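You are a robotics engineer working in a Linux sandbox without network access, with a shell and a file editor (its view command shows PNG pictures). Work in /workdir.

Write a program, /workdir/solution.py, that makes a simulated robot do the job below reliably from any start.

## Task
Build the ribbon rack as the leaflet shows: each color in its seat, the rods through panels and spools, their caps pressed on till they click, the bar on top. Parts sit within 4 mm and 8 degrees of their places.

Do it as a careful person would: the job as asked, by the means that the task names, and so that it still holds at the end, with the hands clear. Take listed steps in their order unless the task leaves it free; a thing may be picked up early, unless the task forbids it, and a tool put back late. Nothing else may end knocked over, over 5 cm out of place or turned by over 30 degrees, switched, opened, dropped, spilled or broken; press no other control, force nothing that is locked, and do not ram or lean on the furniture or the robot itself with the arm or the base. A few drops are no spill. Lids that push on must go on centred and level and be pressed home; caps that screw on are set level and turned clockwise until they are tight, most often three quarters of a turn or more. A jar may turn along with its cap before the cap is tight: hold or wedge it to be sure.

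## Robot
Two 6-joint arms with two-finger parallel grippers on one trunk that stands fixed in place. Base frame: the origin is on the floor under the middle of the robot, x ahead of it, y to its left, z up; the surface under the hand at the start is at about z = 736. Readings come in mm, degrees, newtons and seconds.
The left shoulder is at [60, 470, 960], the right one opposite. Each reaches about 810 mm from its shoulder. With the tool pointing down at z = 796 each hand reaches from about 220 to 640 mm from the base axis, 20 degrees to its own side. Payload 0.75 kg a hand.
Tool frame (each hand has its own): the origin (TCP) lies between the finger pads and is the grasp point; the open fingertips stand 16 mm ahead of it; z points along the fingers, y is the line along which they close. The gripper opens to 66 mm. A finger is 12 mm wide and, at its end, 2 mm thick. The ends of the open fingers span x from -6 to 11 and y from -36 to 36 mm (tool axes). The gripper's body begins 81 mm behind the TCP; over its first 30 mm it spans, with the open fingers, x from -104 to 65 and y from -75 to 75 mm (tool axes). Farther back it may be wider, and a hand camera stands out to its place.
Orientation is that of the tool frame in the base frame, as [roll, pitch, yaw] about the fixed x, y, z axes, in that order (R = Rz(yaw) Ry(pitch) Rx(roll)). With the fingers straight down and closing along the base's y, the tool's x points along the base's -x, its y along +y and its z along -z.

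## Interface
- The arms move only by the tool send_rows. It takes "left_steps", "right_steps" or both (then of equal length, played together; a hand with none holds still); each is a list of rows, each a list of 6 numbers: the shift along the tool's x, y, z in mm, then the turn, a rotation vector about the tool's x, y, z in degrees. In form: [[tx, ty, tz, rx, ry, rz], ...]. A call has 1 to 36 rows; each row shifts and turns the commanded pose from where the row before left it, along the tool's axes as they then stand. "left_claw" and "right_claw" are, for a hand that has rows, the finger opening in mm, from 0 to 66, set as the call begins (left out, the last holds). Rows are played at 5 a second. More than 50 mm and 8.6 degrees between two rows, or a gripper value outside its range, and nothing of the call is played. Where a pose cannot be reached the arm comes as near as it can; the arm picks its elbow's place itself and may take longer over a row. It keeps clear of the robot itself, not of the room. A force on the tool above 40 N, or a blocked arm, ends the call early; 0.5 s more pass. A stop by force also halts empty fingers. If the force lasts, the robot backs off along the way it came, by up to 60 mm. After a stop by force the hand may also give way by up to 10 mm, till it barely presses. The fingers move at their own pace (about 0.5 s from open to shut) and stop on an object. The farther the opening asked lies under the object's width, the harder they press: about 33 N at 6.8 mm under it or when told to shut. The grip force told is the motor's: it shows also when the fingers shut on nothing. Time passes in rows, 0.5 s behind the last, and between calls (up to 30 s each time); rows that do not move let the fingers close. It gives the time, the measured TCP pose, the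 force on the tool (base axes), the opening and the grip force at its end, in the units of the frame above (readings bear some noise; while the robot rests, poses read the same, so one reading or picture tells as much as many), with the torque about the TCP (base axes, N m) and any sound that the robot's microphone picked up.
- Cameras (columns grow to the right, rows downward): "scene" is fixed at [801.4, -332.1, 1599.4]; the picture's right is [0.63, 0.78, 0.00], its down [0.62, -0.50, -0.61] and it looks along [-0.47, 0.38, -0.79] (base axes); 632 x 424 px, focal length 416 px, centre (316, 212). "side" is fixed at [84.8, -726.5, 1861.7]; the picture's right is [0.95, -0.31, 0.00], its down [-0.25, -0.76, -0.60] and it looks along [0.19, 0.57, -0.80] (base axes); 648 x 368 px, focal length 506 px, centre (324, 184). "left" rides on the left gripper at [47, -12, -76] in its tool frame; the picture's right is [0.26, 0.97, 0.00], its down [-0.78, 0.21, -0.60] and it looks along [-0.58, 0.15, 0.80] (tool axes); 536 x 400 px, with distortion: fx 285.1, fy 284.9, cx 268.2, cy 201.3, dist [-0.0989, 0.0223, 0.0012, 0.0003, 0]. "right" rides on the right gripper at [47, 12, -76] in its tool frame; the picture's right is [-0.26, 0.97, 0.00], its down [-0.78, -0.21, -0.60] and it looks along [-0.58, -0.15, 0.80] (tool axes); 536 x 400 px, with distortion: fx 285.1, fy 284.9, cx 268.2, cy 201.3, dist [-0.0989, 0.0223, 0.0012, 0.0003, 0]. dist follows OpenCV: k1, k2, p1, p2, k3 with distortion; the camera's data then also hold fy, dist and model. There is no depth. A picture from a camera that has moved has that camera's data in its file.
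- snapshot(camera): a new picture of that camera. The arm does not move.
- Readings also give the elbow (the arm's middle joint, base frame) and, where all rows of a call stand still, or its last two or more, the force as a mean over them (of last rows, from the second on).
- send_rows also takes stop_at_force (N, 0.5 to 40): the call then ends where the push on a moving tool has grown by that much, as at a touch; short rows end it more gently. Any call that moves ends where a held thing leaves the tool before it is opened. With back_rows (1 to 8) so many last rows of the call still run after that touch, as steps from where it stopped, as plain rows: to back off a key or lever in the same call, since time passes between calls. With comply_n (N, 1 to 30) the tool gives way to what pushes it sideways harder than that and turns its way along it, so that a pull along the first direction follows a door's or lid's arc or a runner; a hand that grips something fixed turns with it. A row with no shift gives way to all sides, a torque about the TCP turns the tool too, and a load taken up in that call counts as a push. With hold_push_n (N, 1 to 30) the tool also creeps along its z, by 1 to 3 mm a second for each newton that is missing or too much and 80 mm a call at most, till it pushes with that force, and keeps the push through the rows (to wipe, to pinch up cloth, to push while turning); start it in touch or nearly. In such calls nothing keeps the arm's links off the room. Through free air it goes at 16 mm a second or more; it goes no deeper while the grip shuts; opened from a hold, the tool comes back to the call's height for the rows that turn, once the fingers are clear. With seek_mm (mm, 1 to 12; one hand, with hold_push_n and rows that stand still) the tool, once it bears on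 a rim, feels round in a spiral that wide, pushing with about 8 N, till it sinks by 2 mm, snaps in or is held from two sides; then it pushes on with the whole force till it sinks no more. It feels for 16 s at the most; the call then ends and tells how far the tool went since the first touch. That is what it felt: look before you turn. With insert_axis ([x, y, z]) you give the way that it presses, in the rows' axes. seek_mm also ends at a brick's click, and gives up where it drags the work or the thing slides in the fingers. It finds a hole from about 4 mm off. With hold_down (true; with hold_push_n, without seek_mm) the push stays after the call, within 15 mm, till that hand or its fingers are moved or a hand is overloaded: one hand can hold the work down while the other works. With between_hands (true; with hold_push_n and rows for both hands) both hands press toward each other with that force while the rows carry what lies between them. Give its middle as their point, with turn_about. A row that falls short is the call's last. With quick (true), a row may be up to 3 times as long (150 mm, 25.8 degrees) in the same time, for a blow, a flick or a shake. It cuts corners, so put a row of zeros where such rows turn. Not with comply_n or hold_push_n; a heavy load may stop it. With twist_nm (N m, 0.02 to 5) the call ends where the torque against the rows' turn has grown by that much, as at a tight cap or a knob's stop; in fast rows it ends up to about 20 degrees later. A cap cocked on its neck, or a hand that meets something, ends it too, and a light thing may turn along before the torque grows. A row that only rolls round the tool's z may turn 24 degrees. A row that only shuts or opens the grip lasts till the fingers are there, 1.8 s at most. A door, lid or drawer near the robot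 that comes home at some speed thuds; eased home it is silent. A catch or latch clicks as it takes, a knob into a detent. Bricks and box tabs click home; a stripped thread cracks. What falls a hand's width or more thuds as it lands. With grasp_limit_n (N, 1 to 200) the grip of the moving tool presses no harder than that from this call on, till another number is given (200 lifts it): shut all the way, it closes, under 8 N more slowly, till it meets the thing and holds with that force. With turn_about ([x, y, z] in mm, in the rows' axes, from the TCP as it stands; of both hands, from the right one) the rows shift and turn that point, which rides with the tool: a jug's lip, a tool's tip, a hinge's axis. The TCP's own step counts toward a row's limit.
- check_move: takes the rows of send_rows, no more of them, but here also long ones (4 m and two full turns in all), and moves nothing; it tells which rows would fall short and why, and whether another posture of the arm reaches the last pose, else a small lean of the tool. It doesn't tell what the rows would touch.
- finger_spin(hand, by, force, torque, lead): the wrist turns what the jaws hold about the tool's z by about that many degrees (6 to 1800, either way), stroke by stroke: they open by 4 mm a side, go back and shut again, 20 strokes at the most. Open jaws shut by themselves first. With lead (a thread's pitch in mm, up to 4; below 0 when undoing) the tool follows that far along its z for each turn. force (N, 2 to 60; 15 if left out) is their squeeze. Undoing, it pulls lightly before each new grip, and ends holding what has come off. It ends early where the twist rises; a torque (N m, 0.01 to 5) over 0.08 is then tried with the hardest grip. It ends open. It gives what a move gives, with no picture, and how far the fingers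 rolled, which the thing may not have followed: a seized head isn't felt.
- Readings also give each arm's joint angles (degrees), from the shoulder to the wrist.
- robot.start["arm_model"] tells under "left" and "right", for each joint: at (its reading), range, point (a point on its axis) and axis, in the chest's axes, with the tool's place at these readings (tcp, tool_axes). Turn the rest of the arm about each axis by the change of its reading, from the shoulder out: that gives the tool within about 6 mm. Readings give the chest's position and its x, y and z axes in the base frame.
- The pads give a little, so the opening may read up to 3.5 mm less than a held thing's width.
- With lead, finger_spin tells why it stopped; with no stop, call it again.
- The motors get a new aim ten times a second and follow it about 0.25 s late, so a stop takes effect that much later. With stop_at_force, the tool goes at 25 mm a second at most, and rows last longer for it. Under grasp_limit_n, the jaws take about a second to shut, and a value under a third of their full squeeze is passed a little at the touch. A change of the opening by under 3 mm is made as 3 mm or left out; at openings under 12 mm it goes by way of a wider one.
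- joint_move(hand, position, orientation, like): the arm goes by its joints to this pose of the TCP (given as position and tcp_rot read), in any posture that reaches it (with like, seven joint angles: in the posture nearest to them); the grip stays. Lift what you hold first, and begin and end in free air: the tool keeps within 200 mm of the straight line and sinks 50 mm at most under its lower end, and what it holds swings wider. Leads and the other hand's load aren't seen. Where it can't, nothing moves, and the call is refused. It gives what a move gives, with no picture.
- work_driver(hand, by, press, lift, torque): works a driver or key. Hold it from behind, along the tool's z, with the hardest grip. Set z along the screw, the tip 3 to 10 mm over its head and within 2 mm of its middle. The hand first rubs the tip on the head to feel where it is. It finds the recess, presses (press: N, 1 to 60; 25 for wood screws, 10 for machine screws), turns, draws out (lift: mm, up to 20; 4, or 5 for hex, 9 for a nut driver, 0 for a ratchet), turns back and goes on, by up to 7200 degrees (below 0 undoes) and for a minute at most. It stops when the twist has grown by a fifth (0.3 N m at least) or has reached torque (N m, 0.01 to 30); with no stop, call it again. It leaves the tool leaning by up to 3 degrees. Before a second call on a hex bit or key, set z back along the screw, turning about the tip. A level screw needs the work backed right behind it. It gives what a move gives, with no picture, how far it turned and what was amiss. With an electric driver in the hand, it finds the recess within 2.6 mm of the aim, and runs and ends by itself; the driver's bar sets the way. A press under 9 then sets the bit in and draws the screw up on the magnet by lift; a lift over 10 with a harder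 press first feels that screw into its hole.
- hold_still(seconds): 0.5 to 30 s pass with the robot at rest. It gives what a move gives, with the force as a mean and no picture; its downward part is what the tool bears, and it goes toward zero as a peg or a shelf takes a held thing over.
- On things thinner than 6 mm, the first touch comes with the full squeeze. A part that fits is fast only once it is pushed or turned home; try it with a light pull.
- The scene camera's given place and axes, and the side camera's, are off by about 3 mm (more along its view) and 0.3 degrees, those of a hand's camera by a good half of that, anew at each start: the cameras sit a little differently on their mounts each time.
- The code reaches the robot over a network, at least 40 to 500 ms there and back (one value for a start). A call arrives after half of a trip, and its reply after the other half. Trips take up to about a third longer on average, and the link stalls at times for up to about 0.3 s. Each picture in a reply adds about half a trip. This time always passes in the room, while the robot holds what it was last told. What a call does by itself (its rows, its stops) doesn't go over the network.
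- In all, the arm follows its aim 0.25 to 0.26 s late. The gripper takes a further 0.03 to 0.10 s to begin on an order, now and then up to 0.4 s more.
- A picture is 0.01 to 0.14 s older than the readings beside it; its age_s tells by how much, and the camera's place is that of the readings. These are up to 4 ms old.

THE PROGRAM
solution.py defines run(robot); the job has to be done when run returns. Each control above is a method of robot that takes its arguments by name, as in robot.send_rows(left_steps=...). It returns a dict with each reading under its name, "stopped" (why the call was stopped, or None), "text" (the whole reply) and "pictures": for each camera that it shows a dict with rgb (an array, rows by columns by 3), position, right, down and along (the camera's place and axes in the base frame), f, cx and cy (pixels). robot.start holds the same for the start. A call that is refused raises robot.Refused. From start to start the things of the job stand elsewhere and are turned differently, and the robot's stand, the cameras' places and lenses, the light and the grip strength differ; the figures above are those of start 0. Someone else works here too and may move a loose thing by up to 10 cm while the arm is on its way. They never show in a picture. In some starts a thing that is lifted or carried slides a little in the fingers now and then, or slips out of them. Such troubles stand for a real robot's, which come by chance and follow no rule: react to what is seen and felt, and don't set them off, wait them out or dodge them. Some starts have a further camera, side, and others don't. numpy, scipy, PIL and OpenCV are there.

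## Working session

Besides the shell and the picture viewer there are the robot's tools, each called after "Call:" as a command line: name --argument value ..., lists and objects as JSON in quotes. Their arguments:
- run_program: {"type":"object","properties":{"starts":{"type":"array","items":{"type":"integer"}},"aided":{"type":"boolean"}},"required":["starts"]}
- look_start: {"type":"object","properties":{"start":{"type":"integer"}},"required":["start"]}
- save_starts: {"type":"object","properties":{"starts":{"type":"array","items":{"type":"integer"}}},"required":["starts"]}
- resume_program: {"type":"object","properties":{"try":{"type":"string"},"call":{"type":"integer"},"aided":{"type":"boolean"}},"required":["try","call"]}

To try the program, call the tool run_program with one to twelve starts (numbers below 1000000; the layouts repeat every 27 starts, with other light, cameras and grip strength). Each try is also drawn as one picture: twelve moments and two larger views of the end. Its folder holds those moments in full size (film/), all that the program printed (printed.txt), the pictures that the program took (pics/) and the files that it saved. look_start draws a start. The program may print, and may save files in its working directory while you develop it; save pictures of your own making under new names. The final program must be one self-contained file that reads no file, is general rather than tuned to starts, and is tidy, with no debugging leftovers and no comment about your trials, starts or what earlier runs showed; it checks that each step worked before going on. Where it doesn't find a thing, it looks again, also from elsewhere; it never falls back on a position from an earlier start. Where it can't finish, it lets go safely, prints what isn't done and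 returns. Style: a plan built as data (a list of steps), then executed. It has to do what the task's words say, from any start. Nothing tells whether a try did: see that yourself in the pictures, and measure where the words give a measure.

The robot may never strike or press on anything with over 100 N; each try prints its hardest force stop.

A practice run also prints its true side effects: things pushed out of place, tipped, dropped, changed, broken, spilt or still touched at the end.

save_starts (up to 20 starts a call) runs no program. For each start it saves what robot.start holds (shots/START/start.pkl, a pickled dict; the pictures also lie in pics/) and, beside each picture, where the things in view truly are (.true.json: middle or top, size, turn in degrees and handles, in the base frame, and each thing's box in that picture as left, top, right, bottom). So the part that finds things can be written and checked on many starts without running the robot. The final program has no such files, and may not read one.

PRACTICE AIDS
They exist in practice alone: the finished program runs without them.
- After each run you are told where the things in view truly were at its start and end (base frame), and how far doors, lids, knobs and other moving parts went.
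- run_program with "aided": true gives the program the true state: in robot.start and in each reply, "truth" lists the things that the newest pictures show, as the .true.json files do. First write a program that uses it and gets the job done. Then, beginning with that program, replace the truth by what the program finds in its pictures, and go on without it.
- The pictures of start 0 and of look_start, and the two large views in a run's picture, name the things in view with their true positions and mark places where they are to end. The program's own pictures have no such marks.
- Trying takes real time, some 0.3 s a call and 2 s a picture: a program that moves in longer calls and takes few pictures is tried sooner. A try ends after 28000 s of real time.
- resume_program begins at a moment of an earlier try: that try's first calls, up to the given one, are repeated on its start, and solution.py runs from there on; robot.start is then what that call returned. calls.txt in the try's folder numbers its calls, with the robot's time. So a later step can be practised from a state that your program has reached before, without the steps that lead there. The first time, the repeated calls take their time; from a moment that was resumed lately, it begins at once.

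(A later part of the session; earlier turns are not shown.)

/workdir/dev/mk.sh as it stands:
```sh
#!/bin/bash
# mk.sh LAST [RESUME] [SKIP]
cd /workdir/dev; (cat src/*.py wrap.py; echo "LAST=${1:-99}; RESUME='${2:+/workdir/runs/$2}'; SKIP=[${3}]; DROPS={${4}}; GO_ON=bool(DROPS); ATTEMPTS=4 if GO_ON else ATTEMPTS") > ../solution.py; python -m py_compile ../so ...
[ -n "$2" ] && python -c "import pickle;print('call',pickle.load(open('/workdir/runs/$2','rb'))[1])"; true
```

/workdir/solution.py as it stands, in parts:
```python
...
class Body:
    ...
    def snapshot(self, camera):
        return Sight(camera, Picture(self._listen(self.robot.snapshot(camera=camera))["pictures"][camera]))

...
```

View /workdir/v/b.png

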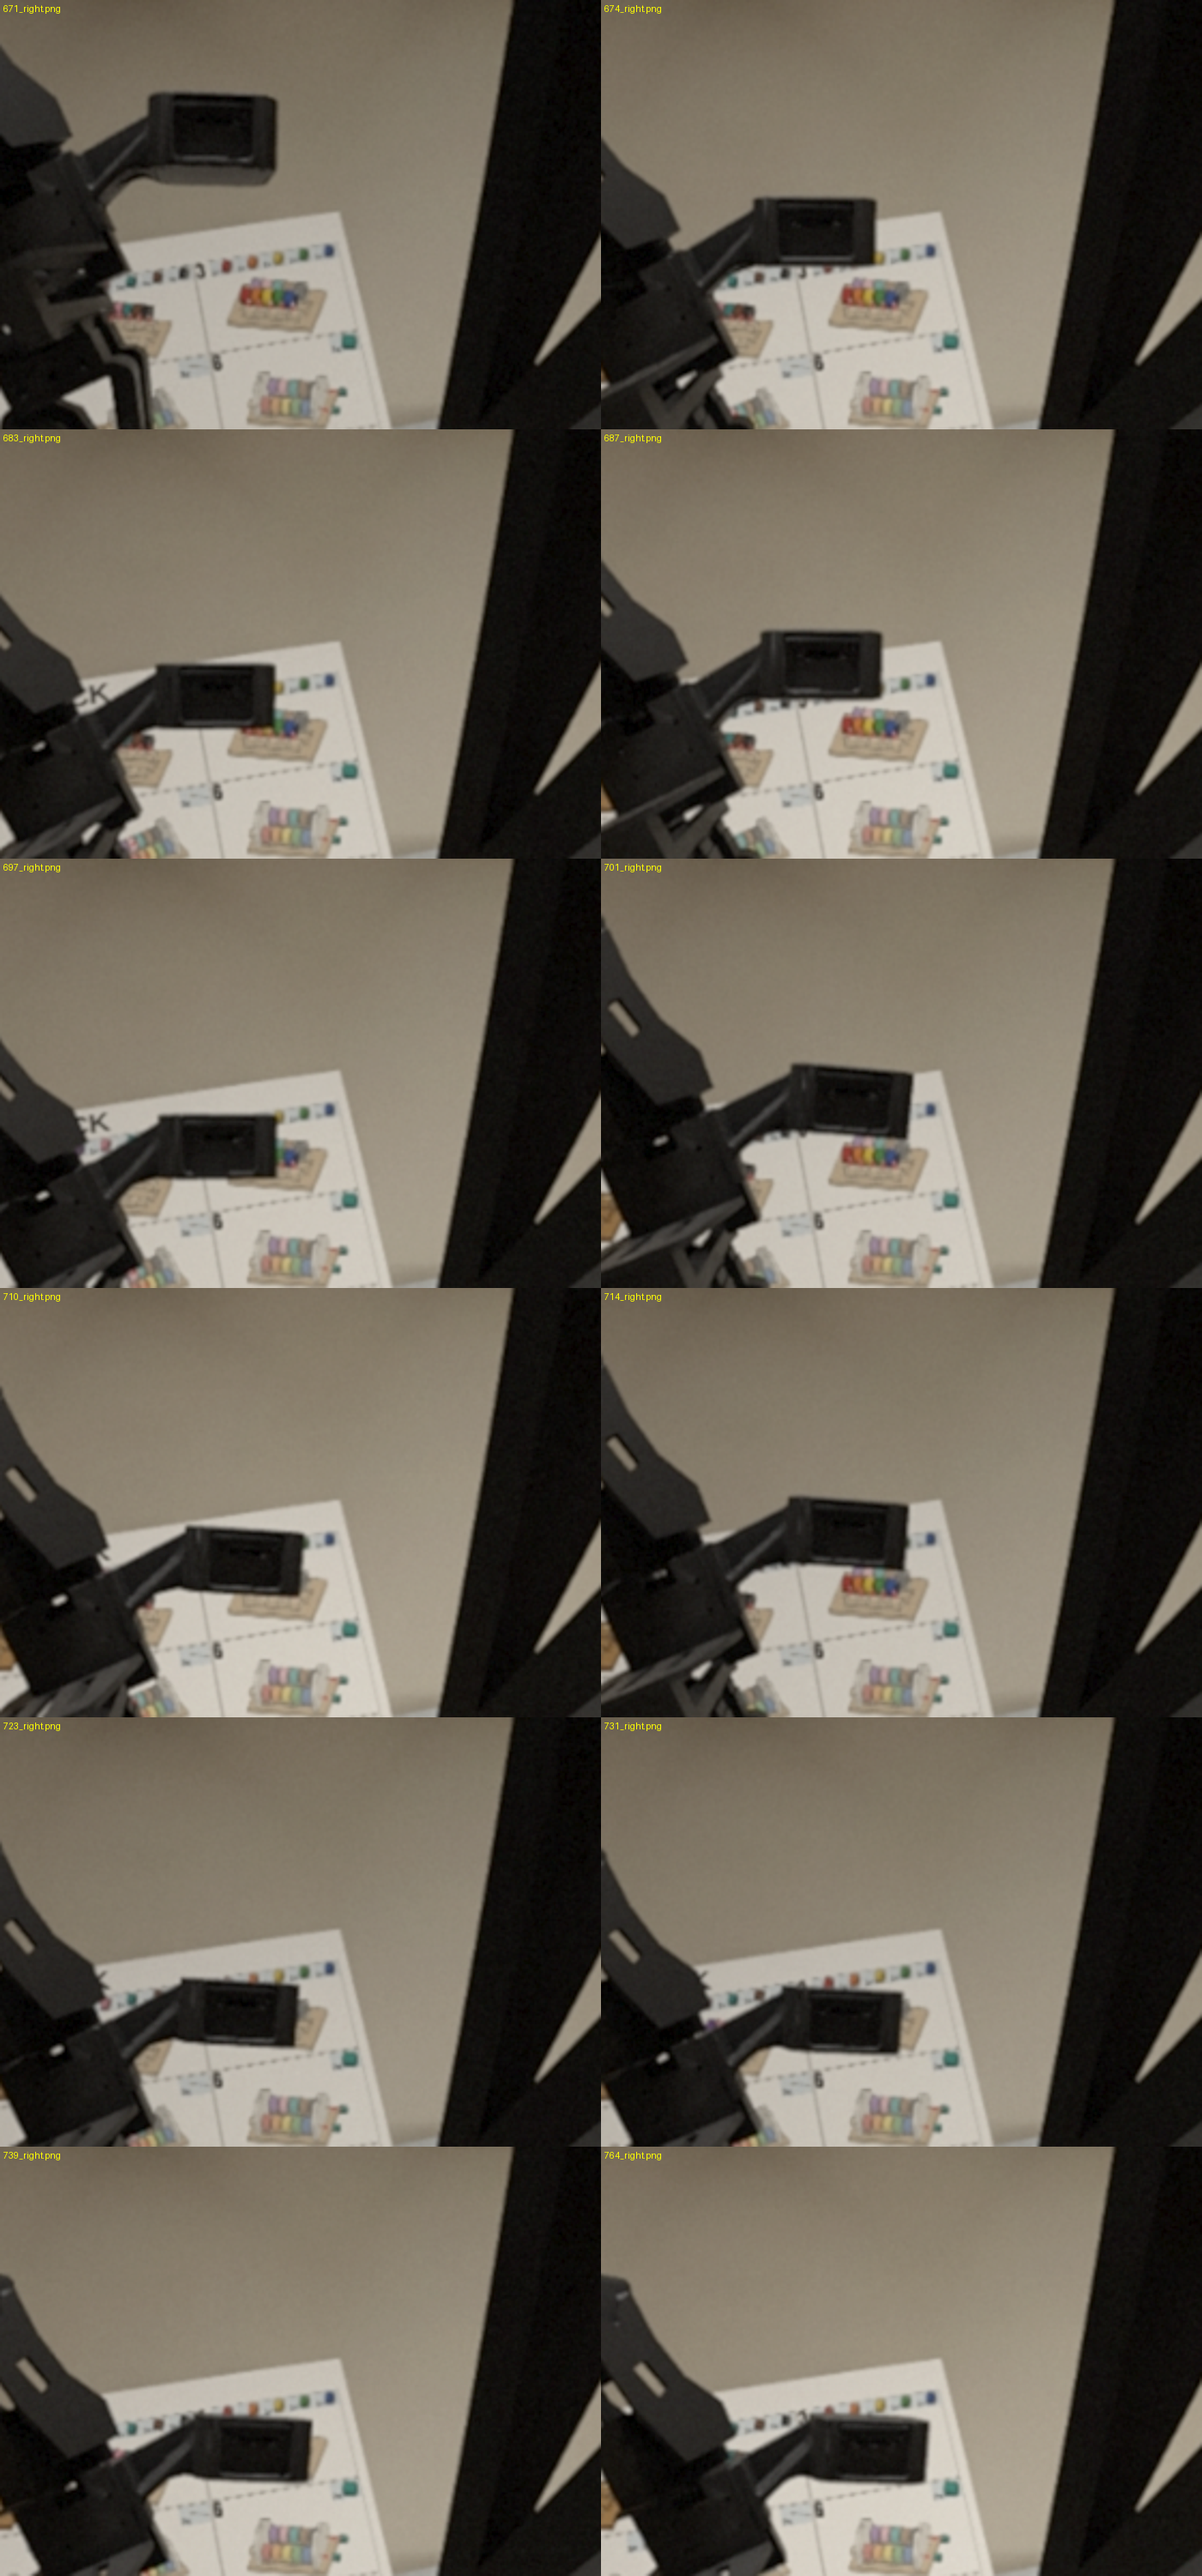

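View /workdir/v/a.png

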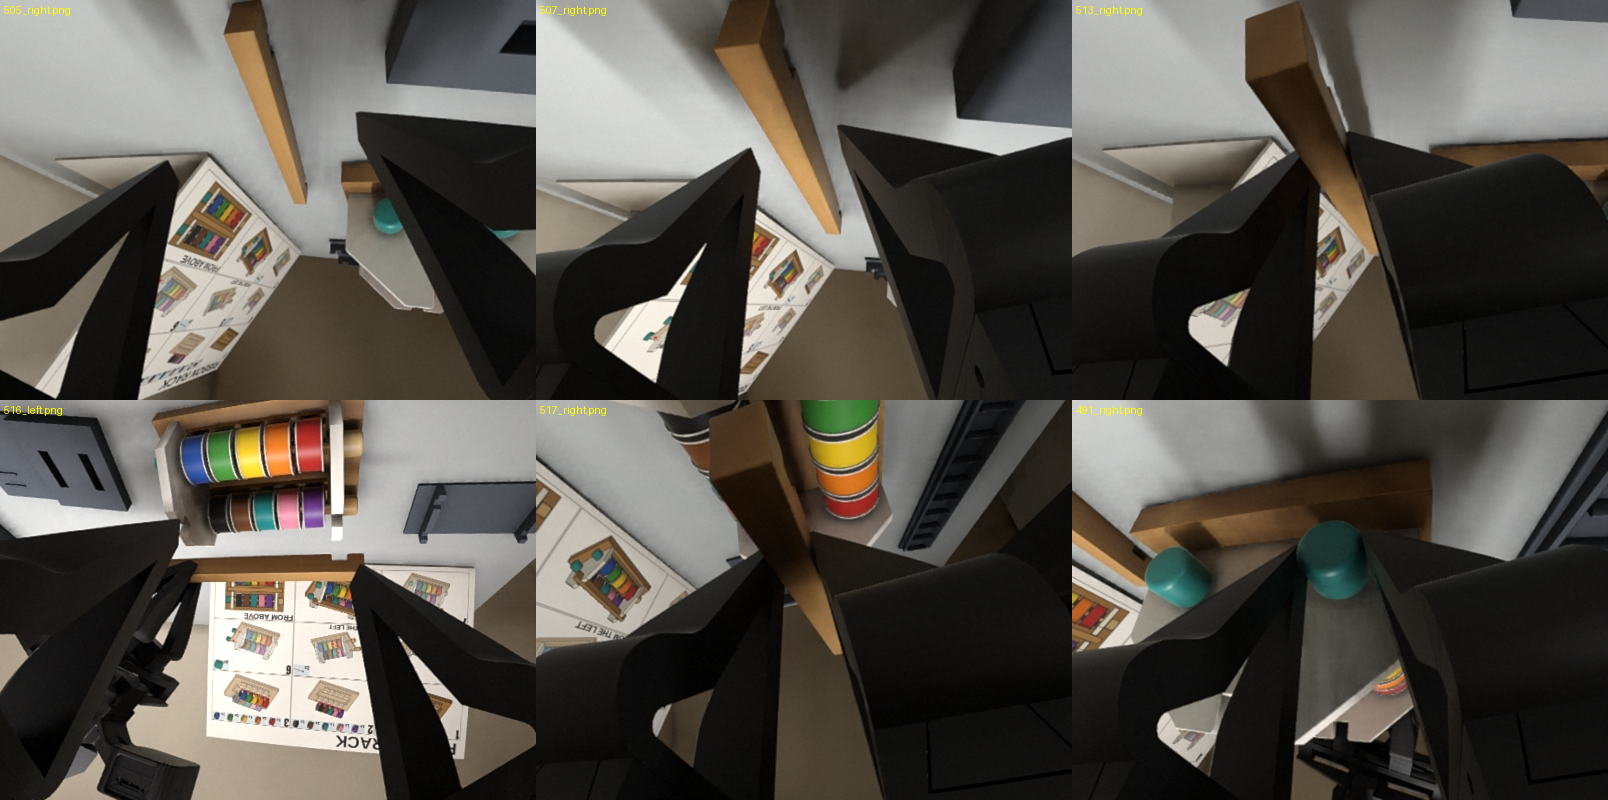

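```bash
cd /workdir/dev && cat wrap.py; cat barlog.sh; grep -n "note(" src/8*.py | cut -c1-220; sed -n '/^HANDLING/,/^def free_play/p' ../solution.py | head -120
```

```text
# ======================= development wrapper =======================
import pickle, time, os, json, traceback, zlib
np.set_printoptions(precision=2, suppress=True, linewidth=220)
class _Proxy:
    def __init__(s, robot): s.r = robot; s.n = 0; s.start = robot.start; s.Refused = robot.Refused; s.truth = robot.start.get('truth')
    def __getattr__(s, k):
        f = getattr(s.r, k)
        def g(**a):
            s.n += 1; out = f(**a)
            if out.get('truth'): s.truth = out['truth']
            if k == 'snapshot': s.pic = out['pictures'][a['camera']]
            else:
                extra = {x: out[x] for x in out if 'sound' in x or 'heard' in x}
                if out['stopped'] or extra or 'reach' in out['text']: note('REPLY', out['stopped'], extra, [l for l in out['text'].split('\n') if not l.startswith(('left', 'right', 'chest', 't:', 'truth'))])
            return out
        return g
_LOG = open('log.txt', 'w'); _P = [None]; _T0 = time.time()
def note(*a):
    f = lambda x: ('%.2f' % x) if isinstance(x, (float, np.floating)) else '(' + ' '.join(map(f, x)) + ')' if isinstance(x, tuple) else str(x)
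    print('[%d]' % (_P[0].n if _P[0] else 0), *map(f, a), file=_LOG, flush=True)
_snap = Body.snapshot
def _snapshot(self, camera):
    s = _snap(self, camera); os.makedirs('looks', exist_ok=True)
    d = dict(self.robot.pic); d['rgb'] = cv2.imencode('.png', np.asarray(d['rgb']))[1]
    open('looks/%04d.pkl' % self.robot.n, 'wb').write(zlib.compress(pickle.dumps((camera, d, vars(self.world), self.robot.truth)), 1))
    return s
Body.snapshot = _snapshot
_follow = Body.follow
def _f(self, hand, waypoints, pace, *a, **k):
    for n in self.world.things(hand):
        if pace == FAST and n in DROPS:
            path = paced(hand, [self.world.joints[hand], *waypoints], 3); _follow(self, hand, list(path[:2 + int(len(path) * DROPS.pop(n) * (0.6 + 0.8 * (self.reply['t'] * 1.37 % 1)))]), pace)
            note('DROP', n, self.world.pose(n)[:3, 3]); self.set_claw(hand, self.world.opening[hand] + 8); self.set_claw(hand, 0); raise Trouble('dropped for a test')
    q0 = self.world.joints[hand]; r = _follow(self, hand, waypoints, pace, *a, **k); q = self.world.joints[hand]
    note('  mv', hand[0], self.world.pose(hand)[:3, 3].round(1), 'dq', (waypoints[-1] - q0) / DEG, 'short', (waypoints[-1] - q) / DEG, 'F', self.reply[hand + '_ft_force'], 'w', self.world.opening[hand])
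    return r
Body.follow = _f
def run(robot):
    P = _P[0] = _Proxy(robot); first = 0
    if 'fresh' in RESUME:
        _, first, n, *lost = RESUME.split(':'); first = int(first); P.n = int(n); pics = {}
        for c in CAMERAS:
            try: pics.update(P.snapshot(camera=c)['pictures'])
            except Exception: P.n -= 1
        P.start = dict(robot.start, pictures=pics); b = Builder(P)
        for h in HANDS: b.slide(h, shift(z=max(1, 950 - b.world.pose(h)[2, 3])) @ b.world.pose(h), touching=True)
        for _, name, *details in PLAN[1:first]: b.world.put(name, 'base', details[0].pose, SEATED)
        for name in lost: b.world.put(name, 'table', shift(0, 2000), SEATED)
        b.search(['base', 'bar'] + ['stand', 'cradle'] * (first < 14), if_seen=['printer', 'stand', 'first tray', 'second tray', 'cradle'])
        for name in PACKING:
            if name not in b.world.parent: b.world.put(name, 'table', shift(0, 2000), SEATED)
        for name in lost: b.world.put(name, 'stand', PACKING['stand'][name], SEATED); b.world.forget(name)
    elif RESUME:
        first, P.n, w, d, rest = pickle.load(open(RESUME, 'rb'))
        b = Builder.__new__(Builder); vars(b).update(rest); b.robot = P; b.world = World(); vars(b.world).update(w); b.drives = {}
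        for h in HANDS: b.drives[h] = Drive.__new__(Drive); vars(b.drives[h]).update(d[h])
        b._read(robot.start)
    else: b = Builder(P)
    i = -1
    try:
        for i, (action, *details) in enumerate(PLAN):
            if i < first or i in SKIP: continue
            pickle.dump((i, P.n, vars(b.world), {h: vars(b.drives[h]) for h in HANDS}, {k: v for k, v in vars(b).items() if k not in ('robot', 'world', 'drives', 'reply')}), open('ck%02d.pkl' % i, 'wb'))
            if i > LAST: break
            note('STEP', i, action, details[:1], 'real %.0f' % (time.time() - _T0), 't', b.reply['t'])
            try: b.carry_out(action, *details)
            except Trouble as e:
                if not GO_ON: raise
                note('FAILED', e); print('FAILED', e); b.world.put(details[0], 'table', shift(0, 2000), SEATED)
        else:
            pickle.dump((i + 1, P.n, vars(b.world), {h: vars(b.drives[h]) for h in HANDS}, {k: v for k, v in vars(b).items() if k not in ('robot', 'world', 'drives', 'reply')}), open('ck%02d.pkl' % (i + 1), 'wb'))
    except Exception:
        note(traceback.format_exc()); print('step', i, traceback.format_exc().strip().split('\n')[-1][:200])
    if LAST > 50:
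        try: b.stand_clear()
        except Exception: note(traceback.format_exc()); print('stand_clear failed')
    note('END real %.0f' % (time.time() - _T0))
WEAK = []
_pt = Builder.press_together
def _p(self, cap, *a):
    global PRESSES
    keep = PRESSES
    if cap in WEAK: PRESSES = PRESSES[:3]; WEAK.remove(cap)
    try: _pt(self, cap, *a)
    finally: PRESSES = keep
Builder.press_together = _p
cd /workdir/runs; python - "$1" <<'P'
import sys,re,glob
f=sorted(glob.glob((sys.argv[1] or '0')+'*/log.txt'))[-1];print(f)
for l in open(f):
    if ' rub ' in l: v=re.search(r'\[([^\]]*)\]\s*$',l).group(1).split();print('(%.1f %.1f)'%(float(v[0]),float(v[2])),end=' ')
    elif re.search('EXP|TROUBLE|stage|Error|choice',l): print(re.sub(' +',' ',l.strip())[:100])
P
src/80_moves.py:94:            note("  align", np.abs(miss).max(0), miss.mean(0))
src/80_moves.py:111:        note("   pursue", name, np.array([near.match, best.match]), best.in_view, step_between(self.world.pose(name, sight.frame), best.world.pose(name, sight.frame)) / play(1, 1))
src/80_moves.py:140:        note("   pursue", name, np.array([near.match, best.match, number]), best.in_view, step_between(self.world.pose(name, sight.frame), best.world.pose(name, sight.frame)) / play(1, 1))
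src/80_moves.py:149:        note("   sweep", np.array([fit.match for fit in fits]), step_between(self.world.local[name], fits[best].world.local[name]) / play(1, 1))
src/80_moves.py:174:        note("watch", views[costs.argmin()], costs.min())
src/80_moves.py:202:        note("rummage", name, pool[0][0], len(pool), pool[0][1].pose(name)[:3, 3], pool[0][1].pose(name)[2, :3])
src/80_moves.py:218:        note("search", name, strictness, np.round(sorted(g[0] for g in guesses)[::-1][:6], 2), source and source.frame)
src/82_choose.py:52:        note("hold", costs[best], best)
src/82_choose.py:151:        note("meeting", costs.min() + 12, room[aim], angles[offer] / DEG, aims[aim][:3, 2], aims[aim][:3, 3])
src/85_build.py:80:        note("grasp", name, world.opening[hand], self.reply[f"{hand}_grip_force"])
src/85_build.py:100:        note("in hand", step_between(inverse(transfer.grip), world.local[name]) / play(1, 1))
src/85_build.py:123:        note("choice", transfer.cost, transfer.hand, transfer.seat.holder, transfer.seat.pose[:3, 3], "lean", np.arccos(np.clip(-transfer.grip[2, 2], -1, 1)) / DEG)
src/85_build.py:141:            note(" rub", side, self.offset(name, transfer.seat))
src/85_build.py:181:                    note(" stage", stage, self.offset(name, seat), step_between(seat.pose, world.pose(name, seat.holder) @ inverse(transfer.goal) @ seat.pose)[3:] / DEG)
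src/85_build.py:189:                note("CAUGHT", name, distance, miss, drift)
src/85_build.py:217:        note("seated", name, (world.local[name] - before)[:3, 3], gap_between(world.local[name], before)[1] / DEG, sight.edge_match(world, [name])[:2], sight.colour_match(world, [name]))
src/85_build.py:248:                    note("squeeze", forces, hand, self.world.pose(hand, "base")[:3, 3], (home[hand] - self.world.joints[hand]) / DEG, self.reply[f"{hand}_ft_force"], self.world.opening[hand])
src/85_build.py:251:                note("past", forces[1], past_home)
src/85_build.py:265:        note("handy", present, cost, place and place.pose[:2, 3], least, wanted and wanted.pose[:2, 3])
src/85_build.py:360:                note("TROUBLE", trouble)
HANDLING = dict(
    spool=Handling(45, 64, np.vstack(SPINS[:, None] @ ENDS), *grips([(0, 0, 0, 0)], range(-54, 51, 8), -10, 8.5)),
    panel=Handling(10, 28, ENDS, *grips([(0, 0, 52, 0), (0, -26, 63, 0.5), (0, 26, 63, 0.5)],
                                        range(-64, 65, 8), 0, 12, across=90)),
    rod=Handling(22, 40, SPINS, *grips([(-10, 0, 0, 0)], range(18, 55, 4), 34, 8.5)),
    cap=Handling(21.6, 31, SPINS, *grips([(1.5, 0, 0, 0)], range(-46, 55, 4), 34, 4, across=180)),
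    base=Handling(40.6, 54, ENDS, *grips([(0, y, PLATE_TOP + 7.3, 0) for y in (-ROW_Y, ROW_Y)],
                                         range(-6, 7, 6), 0, 4.5)),
    bar=Handling(12, 30, ENDS, *grips([(x, 0, 11, (x / 55) ** 2) for x in (-80, -46, -23, 0, 23, 46, 80)],
                                      range(-64, 65, 8), 10, 5)))


def side_grips(facing, choices, depth):
    """Like grips, for (point, lean) choices, from the side that faces up when a part has fallen over."""
    choices = list(itertools.product(choices, (0, 1)))
    return (np.array([shift(*point) @ facing @ turn(Y, np.pi - lean * DEG) @ ENDS[flip]
                      @ shift(-4, 0, depth - abs(lean) / 20 - 16) for (point, lean), flip in choices]),
            np.array([(lean / 40) ** 2 + flip / 2 for (_, lean), flip in choices]))


FALLEN_HANDLING = dict(
    panel=Handling(50, 64, ENDS, *side_grips(
        turn(Y, -90 * DEG), [((0, 0, min(0, lean) / 7 - 9.5), lean) for lean in range(-32, 33, 8)], 3.5)),
    bar=Handling(18, 36, ENDS, *side_grips(
        turn(X, 90 * DEG), itertools.product([(-50, 0, 9), (50, 0, 9)], range(-56, 57, 8)), 4)))


def has_fallen(name, up):
    """Whether a part lies on one of the faces that it is held by, if that direction in it points up."""
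    return kind_of(name) in FALLEN_HANDLING and abs(HANDLING[kind_of(name)].grips[0, :3, 1] @ up) > 0.65


def handling_for(name, tool):
    """How a part is handled by a tool in that pose on it."""
    return (FALLEN_HANDLING if has_fallen(name, -tool[:3, 2]) else HANDLING)[kind_of(name)]


def free_play(name, spread):
```

```bash
cd /workdir/dev && ./mk.sh 99
```

```text
(no output)
```

Call:
run_program --starts '[153,155,156,162]' --aided true

```text
start 153: the program ran to its end; ended at 805 s after 487 calls; force stops 0; side effects: none; picture: runs/065_start153/film.png
truly, at the start (base frame, mm): oak rack base middle [458.0, 93.0, 752.0], turned -81.0 degrees; red ribbon spool middle [293.0, 147.0, 765.0], turned 179.0 degrees; orange ribbon spool middle [331.0, -66.0, 765.0], turned -176.0 degrees; yellow ribbon spool middle [294.0, 251.0, 765.0], turned 179.0 degrees; green ribbon spool middle [324.0, 38.0, 765.0], turned -176.0 degrees; blue ribbon spool middle [339.0, -169.0, 765.0], turned -176.0 degrees; purple ribbon spool middle [292.0, 95.0, 765.0], turned 179.0 degrees; pink ribbon spool middle [335.0, -117.0, 765.0], turned -176.0 degrees; teal ribbon spool middle [295.0, 303.0, 765.0], turned 179.0 degrees; brown ribbon spool middle [328.0, -14.0, 765.0], turned -176.0 degrees; black ribbon spool middle [294.0, 199.0, 765.0], turned 179.0 degrees; white end panel middle [465.0, -116.0, 789.0], turned -96.0 degrees; white end panel middle [460.0, -166.0, 789.0], turned -96.0 degrees; wooden rod middle [480.0, 355.0, 756.0], turned -173.0 degrees; wooden rod middle [531.0, 361.0, 756.0], turned -173.0 degrees; oak tie bar middle [580.0, -33.0, 745.0], turned -89.0 degrees
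truly, at the end (base frame, mm): oak rack base middle [458.0, 93.0, 752.0], turned -81.0 degrees; red ribbon spool middle [414.0, 139.0, 778.0], turned 9.0 degrees; orange ribbon spool middle [418.0, 113.0, 778.0], turned 9.0 degrees; yellow ribbon spool middle [423.0, 88.0, 778.0], turned 9.0 degrees; green ribbon spool middle [426.0, 61.0, 778.0], turned 9.0 degrees; blue ribbon spool middle [432.0, 36.0, 778.0], turned 9.0 degrees; purple ribbon spool middle [486.0, 151.0, 778.0], turned 9.0 degrees; pink ribbon spool middle [490.0, 124.0, 778.0], turned -171.0 degrees; teal ribbon spool middle [494.0, 99.0, 778.0], turned 9.0 degrees; brown ribbon spool middle [499.0, 73.0, 777.0], turned 9.0 degrees; black ribbon spool middle [503.0, 48.0, 778.0], turned 9.0 degrees; white end panel middle [446.0, 168.0, 789.0], turned -81.0 degrees; white end panel middle [470.0, 18.0, 789.0], turned -81.0 degrees; wooden rod middle [423.0, 91.0, 777.0], turned -171.0 degrees; wooden rod middle [493.0, 103.0, 777.0], turned -171.0 degrees; oak tie bar middle [458.0, 93.0, 825.0], turned -81.0 degrees

start 155: the program ran to its end; ended at 993 s after 510 calls; force stops 0; side effects: none; picture: runs/065_start155/film.png
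truly, at the start (base frame, mm): oak rack base middle [418.0, 130.0, 752.0], turned -88.0 degrees; red ribbon spool middle [275.0, 268.0, 765.0], turned -177.0 degrees; orange ribbon spool middle [306.0, -150.0, 765.0], turned -173.0 degrees; yellow ribbon spool middle [268.0, 372.0, 765.0], turned -177.0 degrees; green ribbon spool middle [293.0, -46.0, 765.0], turned -173.0 degrees; blue ribbon spool middle [319.0, -253.0, 765.0], turned -173.0 degrees; purple ribbon spool middle [278.0, 216.0, 765.0], turned -177.0 degrees; pink ribbon spool middle [313.0, -201.0, 765.0], turned -173.0 degrees; teal ribbon spool middle [265.0, 424.0, 765.0], turned -177.0 degrees; brown ribbon spool middle [300.0, -98.0, 765.0], turned -173.0 degrees; black ribbon spool middle [272.0, 320.0, 765.0], turned -177.0 degrees; white end panel middle [477.0, -26.0, 788.0], turned -83.0 degrees; white end panel middle [483.0, -76.0, 788.0], turned -83.0 degrees; wooden rod middle [490.0, 366.0, 756.0], turned -179.0 degrees; wooden rod middle [542.0, 367.0, 756.0], turned -179.0 degrees; oak tie bar middle [601.0, 74.0, 745.0], turned -84.0 degrees
truly, at the end (base frame, mm): oak rack base middle [419.0, 130.0, 752.0], turned -88.0 degrees; red ribbon spool middle [381.0, 181.0, 778.0], turned 2.0 degrees; orange ribbon spool middle [383.0, 154.0, 777.0], turned -178.0 degrees; yellow ribbon spool middle [384.0, 128.0, 777.0], turned 2.0 degrees; green ribbon spool middle [383.0, 102.0, 777.0], turned -178.0 degrees; blue ribbon spool middle [385.0, 76.0, 778.0], turned 2.0 degrees; purple ribbon spool middle [453.0, 183.0, 778.0], turned 2.0 degrees; pink ribbon spool middle [455.0, 158.0, 777.0], turned 2.0 degrees; teal ribbon spool middle [454.0, 131.0, 777.0], turned 2.0 degrees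; brown ribbon spool middle [456.0, 105.0, 777.0], turned 2.0 degrees; black ribbon spool middle [456.0, 79.0, 777.0], turned 2.0 degrees; white end panel middle [416.0, 205.0, 788.0], turned -88.0 degrees; white end panel middle [421.0, 54.0, 788.0], turned -88.0 degrees; wooden rod middle [383.0, 132.0, 776.0], turned -178.0 degrees; wooden rod middle [454.0, 135.0, 776.0], turned -178.0 degrees; oak tie bar middle [418.0, 129.0, 825.0], turned -88.0 degrees

start 156: the program ran to its end; ended at 959 s after 554 calls; force stops 0; side effects: none; picture: runs/065_start156/film.png
truly, at the start (base frame, mm): oak rack base middle [509.0, 64.0, 757.0], turned -81.0 degrees; red ribbon spool middle [293.0, 72.0, 770.0], turned -171.0 degrees; orange ribbon spool middle [413.0, -178.0, 770.0], turned -173.0 degrees; yellow ribbon spool middle [277.0, 175.0, 770.0], turned -171.0 degrees; green ribbon spool middle [400.0, -75.0, 770.0], turned -173.0 degrees; blue ribbon spool middle [426.0, -281.0, 770.0], turned -173.0 degrees; purple ribbon spool middle [301.0, 20.0, 770.0], turned -171.0 degrees; pink ribbon spool middle [419.0, -229.0, 770.0], turned -173.0 degrees; teal ribbon spool middle [269.0, 226.0, 770.0], turned -171.0 degrees; brown ribbon spool middle [406.0, -126.0, 770.0], turned -173.0 degrees; black ribbon spool middle [285.0, 123.0, 770.0], turned -171.0 degrees; white end panel middle [538.0, -108.0, 794.0], turned -60.0 degrees; white end panel middle [564.0, -151.0, 794.0], turned -60.0 degrees; wooden rod middle [501.0, 366.0, 761.0], turned -175.0 degrees; wooden rod middle [553.0, 370.0, 761.0], turned -175.0 degrees; oak tie bar middle [386.0, 274.0, 750.0], turned -117.0 degrees
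truly, at the end (base frame, mm): oak rack base middle [509.0, 64.0, 757.0], turned -81.0 degrees; red ribbon spool middle [465.0, 110.0, 783.0], turned -170.0 degrees; orange ribbon spool middle [470.0, 84.0, 783.0], turned 9.0 degrees; yellow ribbon spool middle [474.0, 58.0, 783.0], turned 9.0 degrees; green ribbon spool middle [478.0, 32.0, 783.0], turned -171.0 degrees; blue ribbon spool middle [481.0, 6.0, 783.0], turned 9.0 degrees; purple ribbon spool middle [537.0, 121.0, 783.0], turned 9.0 degrees; pink ribbon spool middle [540.0, 95.0, 783.0], turned -171.0 degrees; teal ribbon spool middle [545.0, 70.0, 782.0], turned 9.0 degrees; brown ribbon spool middle [548.0, 43.0, 783.0], turned -171.0 degrees; black ribbon spool middle [552.0, 17.0, 783.0], turned 9.0 degrees; white end panel middle [497.0, 138.0, 794.0], turned -81.0 degrees; white end panel middle [520.0, -11.0, 794.0], turned -81.0 degrees; wooden rod middle [472.0, 62.0, 782.0], turned -172.0 degrees; wooden rod middle [544.0, 73.0, 782.0], turned -171.0 degrees; oak tie bar middle [508.0, 63.0, 830.0], turned -81.0 degrees
Trouble with the second panel: the second panel has slid in the fingers

start 162: the program ran to its end; ended at 944 s after 475 calls; force stops 0; side effects: none; picture: runs/065_start162/film.png
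truly, at the start (base frame, mm): oak rack base middle [415.0, -81.0, 759.0], turned -98.0 degrees; red ribbon spool middle [323.0, 129.0, 772.0], turned -179.0 degrees; orange ribbon spool middle [343.0, -358.0, 772.0], turned -178.0 degrees; yellow ribbon spool middle [322.0, 233.0, 772.0], turned -179.0 degrees; green ribbon spool middle [340.0, -254.0, 772.0], turned -178.0 degrees; blue ribbon spool middle [347.0, -462.0, 772.0], turned -178.0 degrees; purple ribbon spool middle [324.0, 78.0, 772.0], turned -179.0 degrees; pink ribbon spool middle [345.0, -410.0, 772.0], turned -178.0 degrees; teal ribbon spool middle [322.0, 285.0, 772.0], turned -179.0 degrees; brown ribbon spool middle [342.0, -306.0, 772.0], turned -178.0 degrees; black ribbon spool middle [323.0, 181.0, 772.0], turned -179.0 degrees; white end panel middle [455.0, -306.0, 795.0], turned -70.0 degrees; white end panel middle [473.0, -353.0, 795.0], turned -70.0 degrees; wooden rod middle [462.0, 190.0, 763.0], turned -168.0 degrees; wooden rod middle [513.0, 200.0, 763.0], turned -168.0 degrees; oak tie bar middle [546.0, -155.0, 752.0], turned -74.0 degrees
truly, at the end (base frame, mm): oak rack base middle [416.0, -82.0, 759.0], turned -98.0 degrees; red ribbon spool middle [386.0, -24.0, 784.0], turned 172.0 degrees; orange ribbon spool middle [384.0, -51.0, 784.0], turned -8.0 degrees; yellow ribbon spool middle [381.0, -77.0, 785.0], turned -8.0 degrees; green ribbon spool middle [376.0, -103.0, 785.0], turned 172.0 degrees; blue ribbon spool middle [372.0, -129.0, 784.0], turned 172.0 degrees; purple ribbon spool middle [459.0, -35.0, 785.0], turned -8.0 degrees; pink ribbon spool middle [455.0, -61.0, 785.0], turned -8.0 degrees; teal ribbon spool middle [451.0, -87.0, 785.0], turned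 -8.0 degrees; brown ribbon spool middle [447.0, -113.0, 784.0], turned 172.0 degrees; black ribbon spool middle [444.0, -139.0, 785.0], turned 172.0 degrees; white end panel middle [405.0, -156.0, 795.0], turned -98.0 degrees; white end panel middle [425.0, -7.0, 795.0], turned -98.0 degrees; wooden rod middle [381.0, -73.0, 784.0], turned 172.0 degrees; wooden rod middle [451.0, -83.0, 784.0], turned -8.0 degrees; oak tie bar middle [415.0, -81.0, 832.0], turned -98.0 degrees
```

```bash
cd /workdir/dev && cp solution_063.py ../solution.py; awk '/STEP 17/{p=1} p' ../runs/065_start153/log.txt | cut -c1-230 | head -60
```

```text
[451] STEP 17 set_in ['bar'] real 962 t 742.30
[451] choice 6.36 right base [ 0.   0.  79.6] lean 32.00
[452]   mv l [ 300.7  440.5 1060. ] dq [-12.95 -47.5    3.71 -49.43  40.27  98.68] short [-0.1  -0.36  0.3   0.26 -0.21 -0.02] F [4.9, -1.4, 1.2] w 65.50
[453]   mv r [ 567.1 -115.6  811.7] dq [-16.28  11.3  -11.28  13.25  -0.5  -18.87] short [ 0.19  0.04 -0.02  0.17 -0.2   0.13] F [-0.6, 0.4, 3.1] w 66.00
[454]    pursue bar [0.9 0.9] 0.98 [ 0.99  0.16 -0.44 -0.06 -0.1  -0.06]
[454]    pursue bar [0.89 0.89] 0.99 [ 0.16 -0.07 -0.16 -0.   -0.03  0.02]
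[455]   mv r [575.7 -90.4 777.8] dq [ 1.85  7.58 -7.72 -0.41 -0.95  2.16] short [ 0.01 -0.07  0.21 -0.12 -0.25 -0.14] F [-9.0, -6.1, 2.8] w 29.90
[456]    pursue bar [0.87 0.87] 0.96 [ 0.77  0.1  -0.12 -0.04 -0.05  0.09]
[457]   mv r [578.5 -80.9 763.1] dq [ 0.71  3.48 -3.96 -0.88 -0.1   1.14] short [-0.08  0.24 -0.45 -0.28  0.19  0.34] F [-10.8, -5.2, 3.0] w 29.90
[457]   align [0.85 1.23 0.27] [-0.85  1.23 -0.27]
[458]   mv r [579.  -80.8 763. ] dq [-0.08  0.22 -0.43 -0.3   0.19  0.36] short [-0.17  0.19 -0.31  0.2   0.32 -0.14] F [-10.3, -7.1, 3.1] w 29.90
[458]   align [0.84 0.71 0.05] [-0.84  0.71 -0.05]
[459] grasp bar 11.20 25.90
[460]   mv r [579.1 -80.2 805.9] dq [-0.   -4.9   0.48 -2.95  3.7   3.81] short [ 0.   -0.15 -0.07  0.05  0.15  0.01] F [9.6, 4.7, -4.4] w 11.20
[461]    pursue bar [0.88 0.88 0.  ] 0.59 [-0.9  -0.45 -0.91 -0.77  0.43 -0.07]
[461] in hand [-0.9  -0.45 -0.9  -0.77  0.42 -0.07]
[462]   mv r [468.5  47.3 901.6] dq [ 12.94   8.97 -37.97  -4.26  36.41  27.51] short [-0.07 -0.2   0.05 -0.07  0.21  0.01] F [1.0, 0.4, 1.2] w 11.20
[462] watch [ 75  25 160] 0.19
[463]   mv l [346.8 127.9 979.7] dq [ 50.28  28.98 -11.49 -20.04 -34.77  44.52] short [ 0.02  0.19 -0.22  0.23  0.09 -0.18] F [-3.4, 5.3, -0.8] w 65.50
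[464]    pursue base [0.58 0.58] 0.97 [ 0.21 -1.72 -0.69 -0.12  0.04  0.3 ]
[464]    pursue bar [0.72 0.72 2.  ] 0.77 [-0.37 -1.22 -0.08 -0.75  0.01 -0.21]
[465]    pursue bar [0.42 0.42 0.  ] 0.59 [-0.14  0.26  0.08  0.57  0.15  0.03]
[465]    pursue base [0.73 0.73] 0.29 [ 0.24  0.7   0.16  0.02  0.08 -0.12]
[466]   mv r [469.3  46.  873.1] dq [-0.17  0.35  5.34  0.97 -4.03 -2.96] short [ 0.08  0.97 -1.36 -0.21  0.96  0.24] F [13.9, 12.0, -1.2] w 11.20
[467]    pursue base [0.55 0.55] 0.94 [-0.01 -0.04  0.04  0.04  0.01  0.02]
[467]    pursue bar [0.82 0.82 0.  ] 0.79 [ 0.18 -0.34 -0.2  -0.16  0.16 -0.23]
[468]    pursue bar [0.48 0.48 0.  ] 0.59 [-0.01  0.54  0.25  0.17 -0.02  0.15]
[468]    pursue base [0.64 0.64] 0.40 [ 0.5   0.01 -0.3  -0.09 -0.01  0.1 ]
[469]   mv r [468.4  46.5 865.7] dq [-0.08  1.33 -0.83  0.28  0.35 -0.6 ] short [ 0.02 -0.2   0.72 -0.12 -0.5  -0.1 ] F [2.7, 0.9, 2.5] w 11.20
[469]   align [0.48 0.33 2.33] [-0.48 -0.15  2.13]
[470]   mv r [468.7  45.5 864. ] dq [ 0.02 -0.2   0.72 -0.12 -0.5  -0.09] short [ 0.09  0.14 -0.24 -0.14  0.03  0.21] F [3.0, 1.7, 2.0] w 11.20
[470]   align [0.63 0.13 0.45] [0.63 0.04 0.35]
[471]   mv r [468.4  45.6 847.9] dq [ 0.09  0.54  1.72  0.24 -2.05 -1.  ] short [ 0.   -0.28  0.4   0.15 -0.36 -0.3 ] F [-4.7, -4.8, 1.4] w 11.20
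[472]    pursue base [0.52 0.52] 0.75 [ 0.   -0.17  0.04  0.02  0.    0.14]
[472]    pursue bar [0.82 0.82 0.  ] 0.80 [-0.29 -0.11 -0.24 -0.13  0.02 -0.05]
[473]    pursue bar [0.8 0.8 0. ] 0.56 [ 0.14  0.24  0.02  0.31 -0.01  0.2 ]
[473]    pursue base [0.58 0.58] 0.45 [-0.2   0.22  0.13  0.03  0.06 -0.06]
[473]  stage 8 [ 0.9  -0.39  6.51] [-0.37 -0.13 -0.01]
[474]   mv r [468.4  46.4 842. ] dq [ 0.08  0.08  1.25  0.19 -1.53 -0.82] short [-0.   -0.11  0.45 -0.01 -0.34 -0.02] F [3.3, 1.2, 2.4] w 11.20
[475]   mv r [469.9  42.1 842.1] dq [-0.16 -0.76  1.65  0.13 -0.74 -0.46] short [ 0.15  0.48 -0.73  0.11  0.22  0.44] F [2.2, 4.3, 0.4] w 11.20
[475]  rub 1 [4.19 0.77 0.83]
[476]   mv r [466.4  50.2 842. ] dq [ 0.48  1.77 -3.31 -0.21  1.18  1.41] short [-0.26 -0.02  0.2   0.1  -0.01 -0.49] F [-5.4, -7.7, 2.3] w 11.20
[476]  rub -1 [-4.34 -1.3   0.89]
[477]   mv r [469.6  42.6 842.2] dq [-0.58 -1.32  2.79  0.4  -0.98 -1.45] short [ 0.08  0.27 -0.24  0.3  -0.11  0.15] F [11.8, 13.1, 0.3] w 11.20
[477]  rub 1 [3.78 0.45 0.79]
[478]   mv r [468.1  46.2 842.3] dq [ 0.24  0.89 -1.48  0.13  0.35  0.62] short [-0.01  0.1   0.02 -0.06 -0.15 -0.28] F [-10.9, -11.8, 1.0] w 11.20
[478]  rub 0 [-0.19 -0.38  1.23]
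[479]    pursue base [0.53 0.53] 0.73 [-0.15 -0.04  0.02  0.01  0.   -0.01]
[479]    pursue bar [0.72 0.72 2.  ] 0.80 [ 0.03 -0.06 -0.15 -0.11 -0.06 -0.13]
[480]    pursue bar [0.79 0.79 0.  ] 0.53 [0.09 0.14 0.   0.41 0.09 0.14]
[480]    pursue base [0.56 0.56] 0.45 [-0.36  0.31 -0.15  0.04  0.12 -0.04]
[480]  stage -0.50 [ 0.05 -0.63  1.33] [-0.58  0.02 -0.14]
[482]   mv r [471.9  16.7 895.2] dq [-2.72 -9.47  8.93  0.53  1.81 -2.21] short [-0.17  0.19  0.02 -0.16 -0.19 -0.11] F [13.1, 12.1, -0.5] w 22.10
[484]    pursue base [0.71 0.71] 0.84 [-0.01  0.23 -0.34  0.29  0.1  -0.23]
[484]    pursue bar [0.85 0.85] 0.88 [ 0.02 -0.11  0.07 -1.34  0.17 -0.14]
[484] seated bar [-0.03  0.12  0.06] 1.36 (0.85 0.88) (0.88 0.92)
[485]    pursue base [0.59 0.59] 0.97 [-0.14 -0.21  0.    0.01  0.    0.04]
[485]    pursue bar [0.79 0.79] 0.88 [ 0.   -0.   -0.05  0.04  0.15 -0.09]
[485] seated bar [-0.    0.   -0.05] 0.18 (0.79 0.88) (0.47 0.99)
[486]   mv l [ 298.7  439.5 1060.6] dq [-50.21 -29.1   11.61  20.61  34.71 -44.53] short [-0.05  0.19  0.    0.   -0.08  0.17] F [4.1, -2.2, 0.8] w 65.50
```

```bash
cd /workdir/dev && cat > probe.py <<'E'
import pickle
def run(robot):
    s = robot.start
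    print('\n'.join(l[:200] for l in s['text'].split('\n') if not l.startswith(('truth','chest'))))
    out = {c: robot.snapshot(camera=c) for c in ('left', 'right', 'scene')}
    try: robot.snapshot(camera='side')
    except Exception: pass
    pickle.dump((s, out), open('probe.pkl', 'wb'))
E
cp probe.py ../solution.py
```

```text
(no output)
```

Call:
resume_program --try "064_start153" --call 470 --aided true

```text
start 153: the program ran to its end; ended at 780 s after 4 calls; force stops 0; side effects: rack rail is still touched; picture: runs/066_start153/film.png
truly, at the start (base frame, mm): oak rack base middle [458.0, 93.0, 752.0], turned -81.0 degrees; red ribbon spool middle [293.0, 147.0, 765.0], turned 179.0 degrees; orange ribbon spool middle [331.0, -66.0, 765.0], turned -176.0 degrees; yellow ribbon spool middle [294.0, 251.0, 765.0], turned 179.0 degrees; green ribbon spool middle [324.0, 38.0, 765.0], turned -176.0 degrees; blue ribbon spool middle [339.0, -169.0, 765.0], turned -176.0 degrees; purple ribbon spool middle [292.0, 95.0, 765.0], turned 179.0 degrees; pink ribbon spool middle [335.0, -117.0, 765.0], turned -176.0 degrees; teal ribbon spool middle [295.0, 303.0, 765.0], turned 179.0 degrees; brown ribbon spool middle [328.0, -14.0, 765.0], turned -176.0 degrees; black ribbon spool middle [294.0, 199.0, 765.0], turned 179.0 degrees; white end panel middle [465.0, -116.0, 789.0], turned -96.0 degrees; white end panel middle [460.0, -166.0, 789.0], turned -96.0 degrees; wooden rod middle [480.0, 355.0, 756.0], turned -173.0 degrees; wooden rod middle [531.0, 361.0, 756.0], turned -173.0 degrees; oak tie bar middle [580.0, -33.0, 745.0], turned -89.0 degrees
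truly, at the end (base frame, mm): oak rack base middle [459.0, 93.0, 752.0], turned -81.0 degrees; red ribbon spool middle [414.0, 140.0, 777.0], turned -171.0 degrees; orange ribbon spool middle [419.0, 113.0, 778.0], turned 9.0 degrees; yellow ribbon spool middle [424.0, 88.0, 777.0], turned -171.0 degrees; green ribbon spool middle [427.0, 62.0, 778.0], turned 9.0 degrees; blue ribbon spool middle [432.0, 36.0, 778.0], turned 9.0 degrees; purple ribbon spool middle [487.0, 150.0, 778.0], turned 9.0 degrees; pink ribbon spool middle [491.0, 124.0, 777.0], turned -171.0 degrees; teal ribbon spool middle [495.0, 98.0, 778.0], turned 9.0 degrees; brown ribbon spool middle [499.0, 73.0, 777.0], turned 9.0 degrees; black ribbon spool middle [503.0, 47.0, 778.0], turned 9.0 degrees; white end panel middle [448.0, 168.0, 789.0], turned -81.0 degrees; white end panel middle [471.0, 18.0, 789.0], turned -81.0 degrees; wooden rod middle [424.0, 91.0, 777.0], turned -172.0 degrees; wooden rod middle [494.0, 102.0, 777.0], turned -172.0 degrees; oak tie bar middle [461.0, 94.0, 867.0], turned -81.0 degrees
t: 779.5
left_position: [343.4, 124.8, 974.7]
left_tcp_rot: [178.4, 24.6, 161.1]
left_ft_force: [-3.2, 6.0, -0.8]
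left_wrist_torque: [0.05, 0.06, -0.04]
left_gripper_width: 65.5
left_grip_force: 0.0
left_joint angles: [57.9, 7.3, 0.0, 101.0, -20.3, 54.9, 48.6]
left_elbow: [112.0, 388.0, 1250.1]
right_position: [473.2, 39.2, 880.8]
right_tcp_rot: [173.3, 34.2, -87.8]
right_ft_force: [6.2, 4.7, 2.4]
right_wrist_torque: [-0.11, 0.04, 0.0]
right_gripper_width: 11.2
right_grip_force: 26.1
right_joint angles: [42.1, 63.1, 0.0, 26.5, 31.4, 74.8, -56.4]
right_elbow: [278.0, -272.1, 1043.0]
right joints allow a turn about the tool's z of: [230.0, -110.0]
stops so far: 1
```

```bash
cd /workdir/dev && cp solution_063.py ../solution.py; ls ../runs | tail -2; ls ../runs/066*/pics; cat ../runs/064_start153/pics/517_right.json; cat ../runs/065_start153/pics/51[0-6]_right.json
```

```text
065_start162
066_start153
520_left.json
520_left.png
521_right.json
521_right.png
522_scene.json
522_scene.png
523_side.json
523_side.png
{"position": [470.7, -44.9, 938.0], "right": [-0.9665, 0.1109, 0.2317], "down": [0.2559, 0.341, 0.9046], "along": [0.0213, 0.9335, -0.3579], "f": 285.1, "cx": 268.2, "cy": 201.3, "fy": 284.9, "dist": [-0.0989, 0.0223, 0.0012, 0.0003, 0], "model": "radial", "age_s": 0.034}{"position": [470.5, -42.0, 938.0], "right": [-0.9672, 0.1153, 0.2264], "down": [0.2527, 0.3433, 0.9046], "along": [0.0266, 0.9321, -0.3612], "f": 285.1, "cx": 268.2, "cy": 201.3, "fy": 284.9, "dist": [-0.0989, 0.0223, 0.0012, 0.0003, 0], "model": "radial", "age_s": 0.052}{"position": [471.6, -43.1, 909.9], "right": [-0.9654, 0.1164, 0.2334], "down": [0.2595, 0.3391, 0.9042], "along": [0.0261, 0.9335, -0.3576], "f": 285.1, "cx": 268.2, "cy": 201.3, "fy": 284.9, "dist": [-0.0989, 0.0223, 0.0012, 0.0003, 0], "model": "radial", "age_s": 0.038}
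```

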